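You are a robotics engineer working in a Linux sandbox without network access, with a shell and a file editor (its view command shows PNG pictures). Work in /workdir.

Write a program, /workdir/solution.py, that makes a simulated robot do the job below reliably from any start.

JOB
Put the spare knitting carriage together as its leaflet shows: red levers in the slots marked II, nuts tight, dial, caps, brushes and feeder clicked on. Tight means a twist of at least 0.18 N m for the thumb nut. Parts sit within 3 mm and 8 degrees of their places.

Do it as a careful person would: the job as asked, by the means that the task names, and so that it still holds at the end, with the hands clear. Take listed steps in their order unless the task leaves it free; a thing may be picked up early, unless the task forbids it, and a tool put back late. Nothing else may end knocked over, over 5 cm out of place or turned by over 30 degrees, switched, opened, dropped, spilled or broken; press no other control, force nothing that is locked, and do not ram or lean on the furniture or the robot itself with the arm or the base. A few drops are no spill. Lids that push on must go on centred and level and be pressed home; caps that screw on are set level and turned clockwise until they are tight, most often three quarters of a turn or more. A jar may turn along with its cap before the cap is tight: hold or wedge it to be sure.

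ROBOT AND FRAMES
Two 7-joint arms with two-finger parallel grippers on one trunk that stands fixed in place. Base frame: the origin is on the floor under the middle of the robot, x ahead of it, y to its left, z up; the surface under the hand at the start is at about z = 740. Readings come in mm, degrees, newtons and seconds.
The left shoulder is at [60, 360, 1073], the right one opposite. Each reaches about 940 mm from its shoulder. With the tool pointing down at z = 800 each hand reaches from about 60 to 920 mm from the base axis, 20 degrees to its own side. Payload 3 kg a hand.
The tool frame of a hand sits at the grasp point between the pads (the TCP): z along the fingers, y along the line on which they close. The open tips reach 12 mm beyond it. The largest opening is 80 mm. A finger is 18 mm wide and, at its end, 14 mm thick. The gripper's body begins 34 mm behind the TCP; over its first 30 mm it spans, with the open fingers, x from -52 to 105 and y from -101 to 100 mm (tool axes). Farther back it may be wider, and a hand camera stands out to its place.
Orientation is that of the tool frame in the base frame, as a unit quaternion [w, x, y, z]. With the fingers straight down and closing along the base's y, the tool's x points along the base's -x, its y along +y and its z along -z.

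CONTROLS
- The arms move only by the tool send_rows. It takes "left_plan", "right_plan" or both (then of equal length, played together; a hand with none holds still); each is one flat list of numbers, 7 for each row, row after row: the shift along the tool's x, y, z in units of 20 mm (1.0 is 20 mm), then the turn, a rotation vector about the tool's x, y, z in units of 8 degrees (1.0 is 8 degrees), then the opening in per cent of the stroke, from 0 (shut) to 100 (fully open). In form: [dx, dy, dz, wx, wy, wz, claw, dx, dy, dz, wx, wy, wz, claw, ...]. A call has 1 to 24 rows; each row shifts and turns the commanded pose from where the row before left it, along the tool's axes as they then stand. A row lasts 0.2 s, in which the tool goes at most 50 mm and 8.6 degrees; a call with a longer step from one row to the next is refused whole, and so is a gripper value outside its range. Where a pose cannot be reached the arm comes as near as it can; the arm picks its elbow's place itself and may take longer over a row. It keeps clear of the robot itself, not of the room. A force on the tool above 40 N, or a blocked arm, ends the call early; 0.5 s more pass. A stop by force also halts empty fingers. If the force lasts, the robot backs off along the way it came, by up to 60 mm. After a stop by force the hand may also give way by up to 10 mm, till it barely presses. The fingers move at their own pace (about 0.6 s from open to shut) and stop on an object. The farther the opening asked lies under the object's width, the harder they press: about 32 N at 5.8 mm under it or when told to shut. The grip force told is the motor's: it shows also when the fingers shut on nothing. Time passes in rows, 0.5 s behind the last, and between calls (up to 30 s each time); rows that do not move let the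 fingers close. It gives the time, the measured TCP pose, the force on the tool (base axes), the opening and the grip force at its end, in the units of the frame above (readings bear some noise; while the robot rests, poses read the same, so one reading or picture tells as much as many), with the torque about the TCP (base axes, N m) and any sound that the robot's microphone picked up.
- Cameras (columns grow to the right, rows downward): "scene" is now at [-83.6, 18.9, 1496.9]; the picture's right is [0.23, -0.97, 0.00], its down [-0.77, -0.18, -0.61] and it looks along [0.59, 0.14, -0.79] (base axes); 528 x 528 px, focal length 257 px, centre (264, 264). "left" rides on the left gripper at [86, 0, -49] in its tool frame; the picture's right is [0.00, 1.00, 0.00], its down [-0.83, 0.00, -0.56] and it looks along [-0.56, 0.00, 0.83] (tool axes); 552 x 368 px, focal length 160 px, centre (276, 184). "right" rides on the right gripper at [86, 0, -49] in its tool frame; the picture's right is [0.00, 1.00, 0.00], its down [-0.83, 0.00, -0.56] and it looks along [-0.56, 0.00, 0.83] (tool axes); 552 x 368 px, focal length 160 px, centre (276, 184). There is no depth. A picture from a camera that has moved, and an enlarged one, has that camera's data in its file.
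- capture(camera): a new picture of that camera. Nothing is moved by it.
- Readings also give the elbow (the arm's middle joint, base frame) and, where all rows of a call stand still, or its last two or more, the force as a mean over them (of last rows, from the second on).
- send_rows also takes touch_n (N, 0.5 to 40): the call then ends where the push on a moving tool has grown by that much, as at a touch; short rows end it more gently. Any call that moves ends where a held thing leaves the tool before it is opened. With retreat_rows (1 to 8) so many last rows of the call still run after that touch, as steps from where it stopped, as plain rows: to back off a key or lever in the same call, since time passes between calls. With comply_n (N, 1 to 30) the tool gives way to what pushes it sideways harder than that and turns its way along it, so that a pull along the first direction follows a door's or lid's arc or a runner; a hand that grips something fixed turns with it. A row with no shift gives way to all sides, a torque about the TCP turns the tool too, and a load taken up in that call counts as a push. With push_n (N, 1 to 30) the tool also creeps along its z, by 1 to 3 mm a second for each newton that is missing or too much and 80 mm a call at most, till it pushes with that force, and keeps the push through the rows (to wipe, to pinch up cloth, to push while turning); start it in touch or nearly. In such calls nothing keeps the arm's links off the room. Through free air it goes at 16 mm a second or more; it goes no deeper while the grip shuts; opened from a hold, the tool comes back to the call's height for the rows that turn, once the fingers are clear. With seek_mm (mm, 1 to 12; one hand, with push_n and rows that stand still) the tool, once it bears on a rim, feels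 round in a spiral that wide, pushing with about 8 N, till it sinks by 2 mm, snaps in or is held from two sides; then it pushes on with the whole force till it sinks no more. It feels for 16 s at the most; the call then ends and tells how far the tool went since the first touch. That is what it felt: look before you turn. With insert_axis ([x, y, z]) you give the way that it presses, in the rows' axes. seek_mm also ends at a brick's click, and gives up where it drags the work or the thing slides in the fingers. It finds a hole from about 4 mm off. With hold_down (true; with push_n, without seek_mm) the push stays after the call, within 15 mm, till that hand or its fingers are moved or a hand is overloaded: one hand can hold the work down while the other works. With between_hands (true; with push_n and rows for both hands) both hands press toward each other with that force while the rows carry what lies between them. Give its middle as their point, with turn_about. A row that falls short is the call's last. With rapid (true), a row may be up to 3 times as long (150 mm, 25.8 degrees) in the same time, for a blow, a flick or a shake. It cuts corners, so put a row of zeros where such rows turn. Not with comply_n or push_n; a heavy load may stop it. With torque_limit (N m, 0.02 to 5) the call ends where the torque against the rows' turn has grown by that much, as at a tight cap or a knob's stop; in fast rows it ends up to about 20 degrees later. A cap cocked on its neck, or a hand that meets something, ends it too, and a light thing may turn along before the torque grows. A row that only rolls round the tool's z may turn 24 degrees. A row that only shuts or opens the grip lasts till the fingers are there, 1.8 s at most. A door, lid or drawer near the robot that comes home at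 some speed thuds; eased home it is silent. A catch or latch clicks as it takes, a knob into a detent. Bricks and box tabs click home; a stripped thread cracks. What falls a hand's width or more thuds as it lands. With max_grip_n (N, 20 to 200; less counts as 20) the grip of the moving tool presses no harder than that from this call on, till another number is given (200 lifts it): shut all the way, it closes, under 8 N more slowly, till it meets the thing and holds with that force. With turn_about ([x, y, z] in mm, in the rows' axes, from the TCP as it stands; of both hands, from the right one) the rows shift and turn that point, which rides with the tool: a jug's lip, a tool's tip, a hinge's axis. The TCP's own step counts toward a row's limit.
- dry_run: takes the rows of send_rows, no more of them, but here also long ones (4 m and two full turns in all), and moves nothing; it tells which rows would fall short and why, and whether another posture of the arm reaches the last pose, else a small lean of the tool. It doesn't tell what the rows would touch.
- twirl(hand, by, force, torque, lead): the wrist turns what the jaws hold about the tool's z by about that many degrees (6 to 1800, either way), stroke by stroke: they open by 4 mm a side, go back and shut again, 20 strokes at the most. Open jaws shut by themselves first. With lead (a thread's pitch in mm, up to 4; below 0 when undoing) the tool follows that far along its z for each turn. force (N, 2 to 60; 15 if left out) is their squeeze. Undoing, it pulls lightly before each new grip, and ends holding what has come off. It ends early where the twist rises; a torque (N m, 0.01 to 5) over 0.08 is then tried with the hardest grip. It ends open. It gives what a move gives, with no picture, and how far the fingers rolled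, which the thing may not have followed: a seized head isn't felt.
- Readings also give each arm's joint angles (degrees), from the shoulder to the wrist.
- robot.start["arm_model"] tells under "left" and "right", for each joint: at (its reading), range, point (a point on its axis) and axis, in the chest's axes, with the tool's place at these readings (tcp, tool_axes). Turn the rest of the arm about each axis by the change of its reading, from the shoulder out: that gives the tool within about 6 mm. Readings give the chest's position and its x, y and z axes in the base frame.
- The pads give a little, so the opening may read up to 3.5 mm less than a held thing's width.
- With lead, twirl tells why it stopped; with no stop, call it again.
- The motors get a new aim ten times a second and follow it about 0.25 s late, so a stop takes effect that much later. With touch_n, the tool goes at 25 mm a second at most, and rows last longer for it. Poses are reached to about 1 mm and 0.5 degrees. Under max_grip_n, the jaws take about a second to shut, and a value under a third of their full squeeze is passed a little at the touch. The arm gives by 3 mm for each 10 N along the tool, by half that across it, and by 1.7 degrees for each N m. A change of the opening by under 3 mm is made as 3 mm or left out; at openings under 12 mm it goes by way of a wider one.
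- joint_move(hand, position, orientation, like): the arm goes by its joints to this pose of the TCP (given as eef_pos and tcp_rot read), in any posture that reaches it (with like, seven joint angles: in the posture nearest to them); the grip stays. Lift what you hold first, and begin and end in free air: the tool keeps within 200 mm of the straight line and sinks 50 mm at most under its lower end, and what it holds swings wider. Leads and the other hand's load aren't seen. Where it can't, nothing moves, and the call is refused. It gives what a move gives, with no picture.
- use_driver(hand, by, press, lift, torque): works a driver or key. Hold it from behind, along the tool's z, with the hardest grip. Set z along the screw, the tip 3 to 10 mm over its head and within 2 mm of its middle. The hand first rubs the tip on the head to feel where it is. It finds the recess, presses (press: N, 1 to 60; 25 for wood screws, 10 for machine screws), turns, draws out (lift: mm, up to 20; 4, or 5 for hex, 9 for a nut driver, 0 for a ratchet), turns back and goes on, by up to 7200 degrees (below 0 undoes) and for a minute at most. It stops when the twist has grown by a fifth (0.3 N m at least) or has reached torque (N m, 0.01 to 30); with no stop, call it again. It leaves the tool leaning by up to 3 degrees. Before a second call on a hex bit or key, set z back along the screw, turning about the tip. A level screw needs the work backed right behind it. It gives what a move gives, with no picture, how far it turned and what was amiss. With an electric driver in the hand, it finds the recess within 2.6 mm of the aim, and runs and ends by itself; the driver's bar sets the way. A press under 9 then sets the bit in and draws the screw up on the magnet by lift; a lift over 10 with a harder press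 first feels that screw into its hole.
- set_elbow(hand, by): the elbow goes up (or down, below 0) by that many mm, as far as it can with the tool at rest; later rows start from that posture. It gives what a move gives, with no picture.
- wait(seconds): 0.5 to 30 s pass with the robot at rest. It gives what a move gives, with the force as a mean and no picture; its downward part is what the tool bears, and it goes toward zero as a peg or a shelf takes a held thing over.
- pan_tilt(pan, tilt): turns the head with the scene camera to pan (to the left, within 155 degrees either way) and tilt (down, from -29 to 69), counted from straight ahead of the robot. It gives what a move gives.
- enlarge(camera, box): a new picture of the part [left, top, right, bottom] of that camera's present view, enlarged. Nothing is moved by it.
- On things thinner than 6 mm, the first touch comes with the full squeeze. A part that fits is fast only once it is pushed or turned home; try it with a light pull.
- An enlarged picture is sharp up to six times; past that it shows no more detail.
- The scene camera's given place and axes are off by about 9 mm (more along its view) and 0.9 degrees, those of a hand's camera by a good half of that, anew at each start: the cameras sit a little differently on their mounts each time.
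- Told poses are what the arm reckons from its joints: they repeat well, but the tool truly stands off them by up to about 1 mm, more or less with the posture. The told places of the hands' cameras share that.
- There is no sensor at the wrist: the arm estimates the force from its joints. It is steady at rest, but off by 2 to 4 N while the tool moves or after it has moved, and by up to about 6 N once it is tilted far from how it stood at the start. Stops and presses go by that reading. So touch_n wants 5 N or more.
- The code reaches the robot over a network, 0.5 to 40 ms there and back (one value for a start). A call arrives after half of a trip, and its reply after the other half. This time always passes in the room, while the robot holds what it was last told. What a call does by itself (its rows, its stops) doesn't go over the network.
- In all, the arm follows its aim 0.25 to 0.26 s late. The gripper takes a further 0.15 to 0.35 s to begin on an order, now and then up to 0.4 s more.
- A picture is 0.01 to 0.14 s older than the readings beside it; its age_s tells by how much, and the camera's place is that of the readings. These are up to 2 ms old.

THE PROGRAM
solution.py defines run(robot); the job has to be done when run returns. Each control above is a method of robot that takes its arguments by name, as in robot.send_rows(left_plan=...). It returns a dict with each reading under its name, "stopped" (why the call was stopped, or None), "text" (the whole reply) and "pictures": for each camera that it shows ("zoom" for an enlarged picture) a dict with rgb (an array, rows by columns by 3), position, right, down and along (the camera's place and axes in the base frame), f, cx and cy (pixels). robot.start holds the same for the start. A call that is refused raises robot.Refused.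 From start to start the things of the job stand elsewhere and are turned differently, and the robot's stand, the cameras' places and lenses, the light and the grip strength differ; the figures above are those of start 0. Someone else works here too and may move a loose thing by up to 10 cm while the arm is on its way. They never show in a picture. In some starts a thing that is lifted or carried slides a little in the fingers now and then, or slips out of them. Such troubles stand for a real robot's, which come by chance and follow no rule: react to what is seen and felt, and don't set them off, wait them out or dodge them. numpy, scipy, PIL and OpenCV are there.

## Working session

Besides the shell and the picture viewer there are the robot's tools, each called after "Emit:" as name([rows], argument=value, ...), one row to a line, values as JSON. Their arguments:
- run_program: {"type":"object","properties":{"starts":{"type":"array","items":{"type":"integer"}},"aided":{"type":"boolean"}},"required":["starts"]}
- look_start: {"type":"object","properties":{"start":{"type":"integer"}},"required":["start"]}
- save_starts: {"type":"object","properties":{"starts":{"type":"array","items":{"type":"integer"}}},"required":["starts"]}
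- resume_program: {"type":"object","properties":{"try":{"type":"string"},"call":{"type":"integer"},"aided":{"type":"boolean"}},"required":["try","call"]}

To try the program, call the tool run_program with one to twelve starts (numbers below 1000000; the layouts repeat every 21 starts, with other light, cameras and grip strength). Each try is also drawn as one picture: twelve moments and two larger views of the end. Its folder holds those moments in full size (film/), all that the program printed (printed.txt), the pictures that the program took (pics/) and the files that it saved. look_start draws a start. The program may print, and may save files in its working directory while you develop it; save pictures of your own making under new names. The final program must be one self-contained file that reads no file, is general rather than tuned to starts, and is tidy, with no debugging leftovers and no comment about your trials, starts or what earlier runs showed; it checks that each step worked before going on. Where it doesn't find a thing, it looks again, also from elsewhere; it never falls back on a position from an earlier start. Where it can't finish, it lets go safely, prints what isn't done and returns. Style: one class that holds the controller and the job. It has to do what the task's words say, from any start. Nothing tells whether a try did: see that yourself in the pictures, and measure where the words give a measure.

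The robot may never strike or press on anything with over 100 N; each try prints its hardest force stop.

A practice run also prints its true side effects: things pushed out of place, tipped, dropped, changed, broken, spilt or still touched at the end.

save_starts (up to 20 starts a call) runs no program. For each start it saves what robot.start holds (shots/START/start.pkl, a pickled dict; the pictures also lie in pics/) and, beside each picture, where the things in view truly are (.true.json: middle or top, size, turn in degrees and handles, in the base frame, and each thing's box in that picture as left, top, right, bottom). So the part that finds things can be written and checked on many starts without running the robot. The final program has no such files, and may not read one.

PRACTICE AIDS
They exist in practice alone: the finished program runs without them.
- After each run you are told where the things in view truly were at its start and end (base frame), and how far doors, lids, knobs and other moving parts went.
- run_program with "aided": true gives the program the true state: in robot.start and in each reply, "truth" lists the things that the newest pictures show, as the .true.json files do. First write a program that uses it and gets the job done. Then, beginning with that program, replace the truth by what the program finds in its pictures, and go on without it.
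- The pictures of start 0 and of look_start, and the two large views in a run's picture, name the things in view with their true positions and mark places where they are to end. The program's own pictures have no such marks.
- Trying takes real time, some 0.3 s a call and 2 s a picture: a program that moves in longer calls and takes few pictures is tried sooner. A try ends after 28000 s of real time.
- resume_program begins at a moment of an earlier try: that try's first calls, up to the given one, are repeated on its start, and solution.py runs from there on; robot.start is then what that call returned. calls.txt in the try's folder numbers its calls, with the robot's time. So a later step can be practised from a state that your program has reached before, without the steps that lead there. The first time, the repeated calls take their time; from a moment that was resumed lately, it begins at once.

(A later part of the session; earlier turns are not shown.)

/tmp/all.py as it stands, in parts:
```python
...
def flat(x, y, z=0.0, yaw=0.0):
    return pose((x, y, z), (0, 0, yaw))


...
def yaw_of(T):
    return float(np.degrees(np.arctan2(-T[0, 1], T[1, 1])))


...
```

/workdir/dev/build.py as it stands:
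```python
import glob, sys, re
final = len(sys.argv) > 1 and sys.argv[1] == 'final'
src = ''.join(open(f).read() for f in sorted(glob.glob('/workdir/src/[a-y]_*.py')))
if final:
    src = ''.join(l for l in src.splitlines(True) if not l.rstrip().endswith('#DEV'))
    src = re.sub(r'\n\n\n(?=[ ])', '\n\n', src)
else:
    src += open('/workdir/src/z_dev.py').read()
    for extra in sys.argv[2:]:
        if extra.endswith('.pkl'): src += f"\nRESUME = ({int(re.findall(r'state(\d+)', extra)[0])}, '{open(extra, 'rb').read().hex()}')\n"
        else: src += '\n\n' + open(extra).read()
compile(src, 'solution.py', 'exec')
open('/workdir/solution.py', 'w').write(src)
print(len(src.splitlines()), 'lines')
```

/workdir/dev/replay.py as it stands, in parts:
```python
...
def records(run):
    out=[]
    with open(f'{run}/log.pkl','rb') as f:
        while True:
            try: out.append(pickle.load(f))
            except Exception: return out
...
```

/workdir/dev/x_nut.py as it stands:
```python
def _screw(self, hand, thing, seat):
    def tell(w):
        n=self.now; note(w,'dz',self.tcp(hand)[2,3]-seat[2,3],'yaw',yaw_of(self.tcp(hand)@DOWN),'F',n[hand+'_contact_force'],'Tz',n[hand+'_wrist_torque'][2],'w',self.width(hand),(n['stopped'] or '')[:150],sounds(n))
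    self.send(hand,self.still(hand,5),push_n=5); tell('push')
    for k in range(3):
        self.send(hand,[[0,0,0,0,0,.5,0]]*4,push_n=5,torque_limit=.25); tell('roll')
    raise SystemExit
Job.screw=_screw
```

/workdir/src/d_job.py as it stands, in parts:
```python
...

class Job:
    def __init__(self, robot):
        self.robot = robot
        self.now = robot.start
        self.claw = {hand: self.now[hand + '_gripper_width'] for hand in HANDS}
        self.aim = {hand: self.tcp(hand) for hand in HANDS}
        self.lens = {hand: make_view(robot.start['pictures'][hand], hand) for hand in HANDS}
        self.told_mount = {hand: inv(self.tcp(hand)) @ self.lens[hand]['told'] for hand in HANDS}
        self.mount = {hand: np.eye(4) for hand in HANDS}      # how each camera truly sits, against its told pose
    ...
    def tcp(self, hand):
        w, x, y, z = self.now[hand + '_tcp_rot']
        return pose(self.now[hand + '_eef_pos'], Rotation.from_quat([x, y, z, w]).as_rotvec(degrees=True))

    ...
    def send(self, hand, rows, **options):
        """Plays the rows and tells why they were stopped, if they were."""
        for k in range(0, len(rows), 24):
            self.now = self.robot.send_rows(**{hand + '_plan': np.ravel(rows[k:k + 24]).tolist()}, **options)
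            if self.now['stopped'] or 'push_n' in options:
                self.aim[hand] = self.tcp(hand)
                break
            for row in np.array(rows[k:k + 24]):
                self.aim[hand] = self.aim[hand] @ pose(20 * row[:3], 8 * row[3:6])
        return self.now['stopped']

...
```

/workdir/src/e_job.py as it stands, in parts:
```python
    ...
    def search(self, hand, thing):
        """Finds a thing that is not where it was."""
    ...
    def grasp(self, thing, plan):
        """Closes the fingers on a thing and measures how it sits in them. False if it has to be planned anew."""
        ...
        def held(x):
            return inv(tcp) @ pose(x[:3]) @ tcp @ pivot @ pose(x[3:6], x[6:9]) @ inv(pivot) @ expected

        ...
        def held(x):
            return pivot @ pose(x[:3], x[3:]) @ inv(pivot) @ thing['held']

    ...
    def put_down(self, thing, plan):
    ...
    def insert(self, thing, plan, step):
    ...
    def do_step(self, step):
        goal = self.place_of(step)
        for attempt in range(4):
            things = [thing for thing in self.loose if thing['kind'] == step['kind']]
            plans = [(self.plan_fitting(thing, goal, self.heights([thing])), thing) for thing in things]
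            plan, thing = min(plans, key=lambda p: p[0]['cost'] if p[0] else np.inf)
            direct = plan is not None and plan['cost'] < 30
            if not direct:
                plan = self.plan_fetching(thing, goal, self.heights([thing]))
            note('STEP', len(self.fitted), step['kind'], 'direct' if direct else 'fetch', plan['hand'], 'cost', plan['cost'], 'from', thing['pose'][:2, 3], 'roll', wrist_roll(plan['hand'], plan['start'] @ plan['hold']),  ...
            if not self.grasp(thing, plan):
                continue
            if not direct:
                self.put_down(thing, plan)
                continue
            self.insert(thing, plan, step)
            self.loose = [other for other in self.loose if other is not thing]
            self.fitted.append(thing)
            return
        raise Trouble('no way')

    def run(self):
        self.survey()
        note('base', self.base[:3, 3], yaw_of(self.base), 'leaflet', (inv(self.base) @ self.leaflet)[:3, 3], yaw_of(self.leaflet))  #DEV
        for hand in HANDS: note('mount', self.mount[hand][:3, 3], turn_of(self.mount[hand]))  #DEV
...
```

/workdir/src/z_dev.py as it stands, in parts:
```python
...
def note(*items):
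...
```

View /workdir/runs/013_start0/film.png

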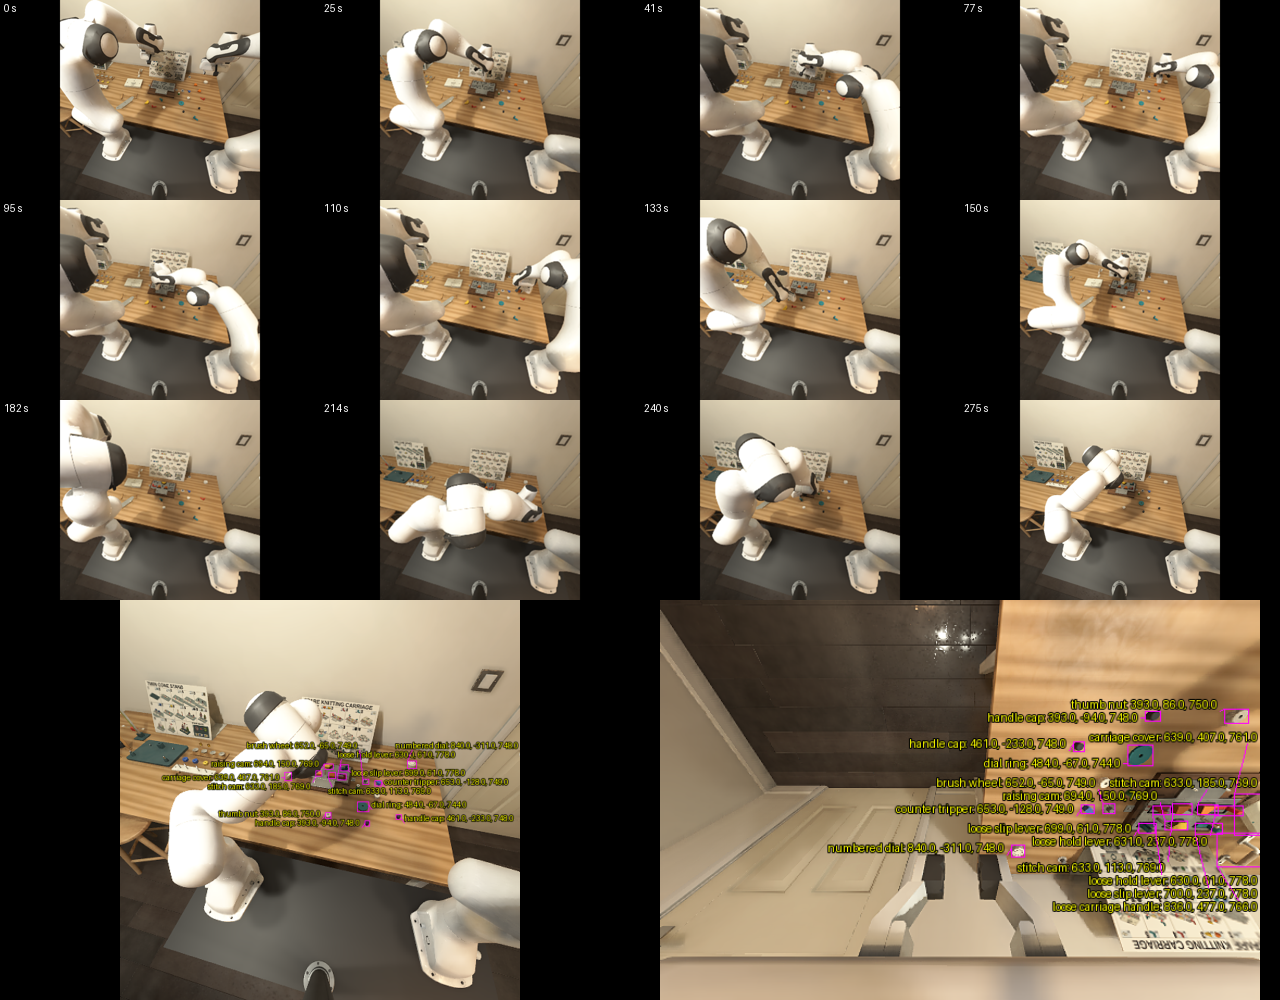

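```bash
cd /workdir && grep -E "search|slide|down|seated|sought" runs/013_start0/printed.txt | cut -c1-150; python3 - <<'EOF'
import sys; sys.path.insert(0,'dev'); import replay, numpy as np
R=replay.records('runs/013_start0'); n,a,r=R[-1]; print(np.reshape(a['left_plan'],(-1,7))[:,:6]*[20,20,20,8,8,8]); print(r['text'])
EOF
```

```text
 71  135s search raising cam [0.63] [333.22 248.54 740.27]
 80  150s slide [-1.05 0.12 1.59] [-0.13 -0.13 0.20] most 2.00 share 0.81 width 25.10
 82  154s down [0.34 -0.81 0.30] [-0.06 -0.09 0.09] F [2.30 -0.30 3.80] w 25.10 None 
 86  158s seated [-0.96 -1.27 1.63] [-0.67 2.73 1.05] share 0.84
 95  171s slide [0.79 -0.08 -0.29] [-0.16 -1.58 0.15] most 1.34 share 0.99 width 10.50
 97  174s down [-0.23 -0.10 1.35] [0.30 -0.16 -0.11] F [-0.90 1.10 1.20] w 10.20 stopped in row 7 (left hand): the force on the tool changed by as muc
101  178s seated [0.11 -0.82 0.72] [-0.71 -0.23 0.23] share 0.99
111  197s slide [0.25 0.13 -0.09] [0.08 -0.30 0.03] most 0.33 share 0.96 width 10.50
113  200s down [-0.09 0.08 -1.04] [-0.18 -0.34 0.08] F [1.40 0.70 1.20] w 10.20 None 
117  204s seated [-0.82 0.12 -0.34] [-0.82 0.27 -0.26] share 0.95
128  229s slide [0.59 -0.00 -0.31] [-0.09 -0.82 -0.16] most 0.91 share 1.00 width 13.30
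130  232s down [0.19 -0.30 0.85] [0.16 -0.93 0.05] F [-1.80 1.60 6.50] w 13.30 None 
134  237s seated [0.80 -0.47 0.86] [-0.76 -0.15 0.08] share 0.99
143  251s slide [-0.19 0.02 0.16] [0.10 0.23 0.03] most 0.28 share 1.00 width 13.30
145  254s down [-0.32 -0.59 -0.05] [0.22 -0.08 -0.13] F [-0.50 0.60 3.70] w 13.30 None 
149  258s seated [-0.10 -0.16 0.28] [-0.45 -0.32 0.11] share 0.97
[[ -0.01  -0.01  -9.14  -0.     0.    -0.  ]
 [ -0.27  -7.07  -0.01  -0.    -0.     4.  ]
 [ -0.76  -7.03  -0.01  -0.    -0.     4.  ]
 [ -1.25  -6.96  -0.01  -0.    -0.     4.01]
 [ -1.73  -6.86  -0.01  -0.    -0.     4.01]
 [ -2.21  -6.72  -4.8   -0.    -0.     4.01]
 [ -2.68  -6.55  -4.8   -0.    -0.     4.01]
 [ -3.13  -6.35  -2.03  -0.    -0.     4.01]
 [ -3.56  -6.11  -2.03  -0.    -0.     4.01]
 [ -3.98  -5.85  -4.01  -0.    -0.     4.  ]
 [ -4.38  -5.55  -4.01  -0.    -0.     4.  ]
 [ -4.75  -5.24  -0.02  -0.     0.     4.  ]
 [ -5.11  -4.89  -0.02  -0.     0.     4.  ]
 [ -5.44  -4.52  -3.94  -0.     0.     4.  ]
 [ -5.74  -4.13  -3.94  -0.     0.     4.  ]
 [-12.04  -7.43 -15.99  -0.01   0.     7.99]
 [-12.95  -5.69  -8.    -0.01   0.     7.98]
 [-13.61  -3.85  -0.    -0.01   0.     7.97]
 [-14.01  -1.92   0.    -0.     0.     7.96]
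 [-14.14   0.04  -0.83  -0.     0.01   7.95]
 [-14.     2.01  -8.    -0.     0.01   7.94]
 [-13.59   3.91  -0.    -0.     0.01   7.92]
 [-12.93   5.74  -0.    -0.     0.01   7.9 ]
 [-12.01   7.46  -0.    -0.     0.01   7.89]]
t: 275.1
left_eef_pos: [641.7, 393.0, 809.7]
left_tcp_rot: [-0.001, 0.371, 0.929, 0.001]
left_contact_force: [-0.8, 1.5, -0.3]
left_wrist_torque: [0.11, 0.03, -0.21]
left_gripper_width: 12.4
left_grip_force: 0.1
left_joint angles: [-126.2, -53.9, 120.6, 114.9, 62.4, 51.6, -84.6]
left_elbow: [283.0, 175.9, 1224.8]
right_eef_pos: [421.6, -520.2, 1121.9]
right_tcp_rot: [-0.002, 0.002, 1.0, -0.001]
right_contact_force: [1.2, -1.2, 0.7]
right_wrist_torque: [0.15, 0.17, 0.24]
right_gripper_width: 19.2
right_grip_force: 0.0
right_joint angles: [-17.6, -29.0, -5.5, 139.8, -3.0, 69.2, -21.1]
right_elbow: [-20.2, -342.9, 1389.1]
left joints allow a turn about the tool's z of: [150.0, -200.0]
chest position: [-0.0, 0.0, 1073.0]
chest axes: [[1.0, 0.0, 0.0], [0.0, 1.0, 0.0], [0.0, 0.0, 1.0]]
head pan, tilt: [13.3, 52.4]
stopped in row 14 (left hand): the held thing left the tool; the commanded pose is now the measured one
```

```bash
cd /workdir && python3 - <<'EOF'
s=open('src/d_job.py').read()
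s=s.replace('''class Job:''','''class Dropped(Trouble):
    """The fingers have lost what they held."""


class Job:''')
s=s.replace('''                self.aim[hand] = self.tcp(hand)
                break
''','''                self.aim[hand] = self.tcp(hand)
                if 'left the tool' in (self.now['stopped'] or ''):
                    raise Dropped('a part slipped out of the fingers')
                break
''')
open('src/d_job.py','w').write(s)
s=open('src/e_job.py').read()
s=s.replace('''            if not self.grasp(thing, plan):
                continue
            if not direct:
                self.put_down(thing, plan)
                continue
            self.insert(thing, plan, step)
''','''            try:
                if not self.grasp(thing, plan):
                    continue
                if not direct:
                    self.put_down(thing, plan)
                    continue
                self.insert(thing, plan, step)
            except Dropped:
                note('DROPPED', self.tcp(plan['hand'])[:3, 3])  #DEV
                T = self.tcp(plan['hand']) @ thing.pop('held')
                thing['pose'] = flat(*T[:2, 3], self.table, yaw_of(T))
                self.search(plan['hand'], thing)
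                continue
''').replace("for attempt in range(4)","for attempt in range(8)")
open('src/e_job.py','w').write(s)
EOF
python3 - <<'EOF'
import sys; sys.path.insert(0,'/workdir/dev'); import replay, numpy as np
for run in ('011',):
  R=replay.records(f'/workdir/runs/{run}_start0'); last=None
  for h in ('left','right'):
    print(h,[ (j['range']) for j in R[0][2]['arm_model'][h]['joints']] if 'joints' in R[0][2]['arm_model'][h] else R[0][2]['arm_model'][h])
  for k,(n,a,r) in enumerate(R):
    if n=='send_rows' and 'left_plan' in a and (last is None or np.abs(np.subtract(r['left_joint angles'],last)).max()>25):
      last=r['left_joint angles']; print(k,np.round(r['left_eef_pos']),last,np.round(r['left_elbow']),r.get("left joints allow a turn about the tool's z of"))
EOF
python3 dev/build.py dev dev/x_nut.py runs/013_start0/state149.pkl
```

```text
left {'at': [6.63, 11.89, 4.34, 110.68, -0.99, 57.37, 11.5], 'range': [[-164.0, 164.0], [-99.0, 99.0], [-164.0, 164.0], [6.0, 174.0], [-164.0, 164.0], [-33.0, 179.0], [-209.0, 119.0]], 'point': [[60.0, 360.0, 0.0], [60.0, 360.0, 0.0], [124.7, 352.5, 309.2], [203.9, 337.0, 292.3], [565.0, 265.5, 155.3], [565.0, 265.5, 155.3], [651.4, 247.9, 48.4]], 'axis': [[0.0, 0.0, -1.0], [0.1154, 0.9933, 0.0], [-0.2047, 0.0238, -0.9785], [0.1886, 0.9819, -0.0156], [-0.8263, 0.1672, 0.5379], [0.1978, 0.9803, -0.001], [-0.0013, 0.0013, 1.0]], 'slides': [False, False, False, False, False, False, False], 'tcp': [651.5, 247.8, -51.6], 'tool_axes': [[-1.0, -0.0016, -0.0013], [-0.0016, 1.0, -0.0013], [0.0013, -0.0013, -1.0]]}
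right {'at': [7.63, 7.71, 4.6, 117.02, -0.78, 55.27, 12.66], 'range': [[-164.0, 164.0], [-99.0, 99.0], [-164.0, 164.0], [6.0, 174.0], [-164.0, 164.0], [-33.0, 179.0], [-209.0, 119.0]], 'point': [[60.0, -360.0, 0.0], [60.0, -360.0, 0.0], [102.0, -354.4, 313.1], [181.9, -337.0, 302.1], [536.0, -258.9, 151.4], [536.0, -258.9, 151.4], [622.0, -239.7, 44.4]], 'axis': [[0.0, 0.0, 1.0], [-0.1327, 0.9912, 0.0], [0.1329, 0.0178, 0.991], [-0.211, 0.9774, 0.0107], [0.8024, 0.1795, -0.5692], [-0.2186, 0.9758, -0.0004], [0.0006, -0.0003, -1.0]], 'slides': [False, False, False, False, False, False, False], 'tcp': [622.0, -239.7, -55.6], 'tool_axes': [[-1.0, 0.0007, -0.0006], [0.0007, 1.0, -0.0003], [0.0006, -0.0003, -1.0]]}
1 [ 390.  400. 1170.] [-0.8, -46.6, -5.0, 146.4, -3.2, 73.3, -3.8] [-113.  365. 1350.] [260.0, -190.0]
12 [656. 154. 903.] [9.5, 28.7, 8.6, 103.5, 4.9, 53.8, 53.2] [ 278.  311. 1311.] [290.0, -70.0]
14 [630. 142. 920.] [5.6, 17.8, 14.9, 125.0, -9.8, 23.0, 6.8] [ 230.  322. 1350.] [250.0, -160.0]
16 [664. 128. 898.] [9.7, 37.7, 14.1, 88.4, -8.7, 70.1, 5.2] [ 310.  297. 1274.] [230.0, -120.0]
18 [638. 125. 910.] [-3.0, 26.7, 26.9, 110.2, -16.3, 46.6, -58.1] [ 269.  333. 1322.] [170.0, -190.0]
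20 [612. 125. 898.] [-3.9, 22.6, 28.8, 120.9, -40.3, 36.1, -96.6] [ 250.  333. 1337.] [120.0, -280.0]
22 [ 445.  503. 1094.] [-35.5, -26.9, 13.9, 142.2, 6.9, 62.4, -47.7] [  13.  302. 1391.] [220.0, -210.0]
68 [419. 253. 815.] [-24.3, 8.9, 35.8, 159.5, -21.1, 14.0, 9.2] [ 185.  364. 1375.] [250.0, -120.0]
75 [694. 150. 798.] [-12.1, 49.9, 35.2, 96.3, -40.0, 47.0, -47.3] [ 349.  373. 1225.] [170.0, -220.0]
83 [382. 190. 826.] [-33.7, 6.8, 56.1, 161.5, -21.2, 15.7, -28.8] [ 167.  349. 1381.] [210.0, -160.0]
86 [381. 192. 773.] [-12.6, 19.1, 28.1, 156.2, -52.8, 11.1, -5.6] [ 237.  360. 1348.] [220.0, -210.0]
90 [630. 253. 811.] [-28.7, 38.0, 38.9, 117.6, -38.8, 38.4, -52.9] [ 300.  432. 1283.] [170.0, -230.0]
98 [ 420.  561. 1120.] [-65.5, -30.4, 31.5, 137.0, 16.4, 70.5, -43.5] [  58.  252. 1381.] [180.0, -200.0]
116 [ 353. -187.  824.] [-77.2, -43.8, 136.4, 108.7, 42.0, 45.1, -77.9] [  57.   92. 1260.] [140.0, -210.0]
123 [620. 152. 844.] [-110.4, -42.8, 128.3, 113.6, 45.6, 47.5, -101.7] [ 208.  146. 1270.] [120.0, -230.0]
132 [473. 122. 826.] [-96.9, -25.0, 131.8, 139.1, 39.5, 29.9, -135.7] [ 143.  185. 1336.] [90.0, -270.0]
139 [700.  48. 811.] [-120.1, -59.6, 135.2, 83.9, 47.1, 55.6, -87.7] [ 262.  128. 1183.] [130.0, -210.0]
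147 [629. 478. 833.] [-131.4, -54.6, 115.5, 115.4, 63.1, 55.9, -43.4] [ 300.  201. 1227.] [180.0, -160.0]
155 [664. 241. 850.] [-124.6, -41.2, 132.9, 110.6, 41.4, 46.3, -143.8] [ 252.  188. 1274.] [80.0, -270.0]
156 [678. 150. 834.] [-129.3, -42.7, 144.7, 102.4, 33.8, 45.0, -181.3] [ 264.  186. 1259.] [30.0, -310.0]
164 [ 651. -134.  814.] [-116.9, -68.0, 139.4, 61.2, 42.0, 64.0, -94.7] [ 251.  102. 1133.] [120.0, -220.0]
171 [710. 150. 821.] [-131.0, -49.9, 142.9, 93.3, 37.6, 49.7, -183.0] [ 284.  178. 1226.] [30.0, -310.0]
1300 lines
```

Emit:
resume_program(try="013_start0", call=149)

```text
start 0: the program ran to its end; ended at 376 s after 66 calls; force stops 0; side effects: none; picture: runs/014_start0/film.png
truly, at the start (base frame, mm): raising cam middle [416.0, 254.0, 747.0], turned -22.0 degrees; stitch cam middle [773.0, -198.0, 747.0], turned -87.0 degrees; stitch cam middle [681.0, -240.0, 747.0], turned 146.0 degrees; loose hold lever middle [385.0, 178.0, 756.0], turned 108.0 degrees; loose slip lever middle [481.0, 133.0, 756.0], turned -137.0 degrees; loose hold lever middle [584.0, -265.0, 756.0], turned -127.0 degrees; loose slip lever middle [345.0, -201.0, 756.0], turned 67.0 degrees; carriage cover middle [640.0, 480.0, 759.0], turned 96.0 degrees; dial ring middle [484.0, -67.0, 744.0], turned -177.0 degrees; loose carriage handle middle [836.0, 477.0, 766.0], turned 4.0 degrees; counter tripper middle [653.0, -128.0, 749.0], turned -28.0 degrees; sinker plate middle [366.0, 454.0, 749.0], turned 149.0 degrees; numbered dial middle [840.0, -311.0, 748.0], turned 138.0 degrees; handle cap middle [393.0, -94.0, 748.0], turned 140.0 degrees; handle cap middle [461.0, -233.0, 748.0], turned -3.0 degrees; thumb nut middle [393.0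, 86.0, 750.0], turned 41.0 degrees
truly, at the end (base frame, mm): raising cam middle [694.0, 150.0, 769.0], turned -90.0 degrees; stitch cam middle [633.0, 185.0, 769.0], turned -90.0 degrees; stitch cam middle [633.0, 113.0, 769.0], turned -90.0 degrees; loose hold lever middle [631.0, 238.0, 778.0], turned 90.0 degrees; loose slip lever middle [700.0, 62.0, 778.0], turned -90.0 degrees; loose hold lever middle [630.0, 62.0, 778.0], turned -90.0 degrees; loose slip lever middle [700.0, 237.0, 778.0], turned 90.0 degrees; carriage cover middle [665.0, 150.0, 781.0], turned -90.0 degrees; dial ring middle [639.0, 150.0, 790.0], turned -103.0 degrees; loose carriage handle middle [836.0, 477.0, 766.0], turned 4.0 degrees; counter tripper middle [718.0, 150.0, 795.0], turned -90.0 degrees; sinker plate middle [366.0, 454.0, 749.0], turned 149.0 degrees; numbered dial middle [640.0, 150.0, 803.0], turned 109.0 degrees; handle cap middle [393.0, -94.0, 748.0], turned 140.0 degrees; handle cap middle [461.0, -233.0, 748.0], turned -3.0 degrees; thumb nut middle [393.0, 86.0, 750.0], turned 41.0 degrees
t ring score 0.88 share 0.99 moved [-1.09 -1.84 -0.00] tilt 0.04
186  322s at grasp [-0.14 -0.09 -0.61] force [-0.10 1.10 1.90]
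187  323s closed 50.80 of 52 force [-0.20 1.10 1.90] 31.90
188  323s held [0.01 0.20 0.28 0.06 0.27 -0.11 0.16 -0.08 0.39] [0.99 0.91] vs plan [0.10 0.29 -0.05] [-0.04 -0.10 0.49]
190  327s slide [-0.40 -0.24 0.04] [-0.40 0.47 0.29] most 0.54 share 0.92 width 50.80
191  329s hover [-0.46 -0.01 21.59] [0.09 0.14 -0.02] F [0.40 1.60 0.20] w 50.80 None 
192  332s down [0.04 -0.21 0.99] [0.18 -0.11 -0.02] F [-0.70 1.80 6.30] w 50.80 None 
196  337s seated [0.34 -0.29 1.11] [-0.02 0.78 0.11] share 0.91
196  337s STEP 10 dial direct right cost 6.55 from [842.20 -309.91] roll [-5.24 [-0.00 -0.03 0.00]] -71.39
199  346s sight dial score 0.80 share 0.92 moved [-0.82 -0.60 -0.16] tilt 0.03
202  351s at grasp [-1.36 0.49 -0.81] force [0.40 -0.20 1.20]
203  352s closed 43.10 of 44 force [0.50 -0.20 1.30] 32.10
204  352s held [0.20 0.18 -0.39 0.14 -0.29 0.13 0.17 -0.07 0.91] [0.94 0.98] vs plan [1.04 -0.28 1.61] [0.21 -0.03 1.04]
207  359s slide [-0.01 -0.07 0.38] [-0.33 -0.07 -0.45] most 0.55 share 0.96 width 42.80
208  361s hover [0.35 0.43 13.83] [0.19 -0.01 0.31] F [0.50 -1.30 2.10] w 42.80 None 
209  363s down [0.05 0.43 6.73] [0.17 0.11 0.31] F [-1.70 -0.60 0.10] w 43.10 stopped in row 8 (right hand): the force on the tool changed by as much as was asked; the commanded pose now lies on the row's line, as far along as the tool got 
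210  365s pushed [0.55 0.43 0.53] [0.33 -0.22 0.42] F [-12.00 -14.80 27.80] w 43.10 None heard: snap
214  370s seated [0.34 0.06 0.94] [-0.51 0.59 0.09] share 0.91
214  370s STEP 11 handle direct left cost 4.51 from [840.14 475.44] roll [40.33 [0.01 -0.02 -0.00]] -26.23
215  376s EXCEPTION t recent call last):
  File "solution.py", line 1284, in run
    (job.assemble if RESUME else job.run)()
    ~~~~~~~~~~~~~~~~~~~~~~~~~~~~~~~~~~~~~^^
  File "solution.py", line 1188, in assemble
    self.do_step(step)
    ~~~~~~~~~~~~^^^^^^
  File "solution.py", line 1161, in do_step
    if not self.grasp(thing, plan):
           ~~~~~~~~~~^^^^^^^^^^^^^
  File "solution.py", line 1036, in grasp
    self.use(hand)
    ~~~~~~~~^^^^^^
  File "solution.py", line 786, in use
    self.travel(other, parked)
    ~~~~~~~~~~~^^^^^^^^^^^^^^^
  File "solution.py", line 778, in travel
    raise Trouble(f'the {hand} hand did not arrive ({stopped})')
<run_path>.Trouble: the right hand did not arrive (None)

215  376s END real 95.67 cpu 4.15
```

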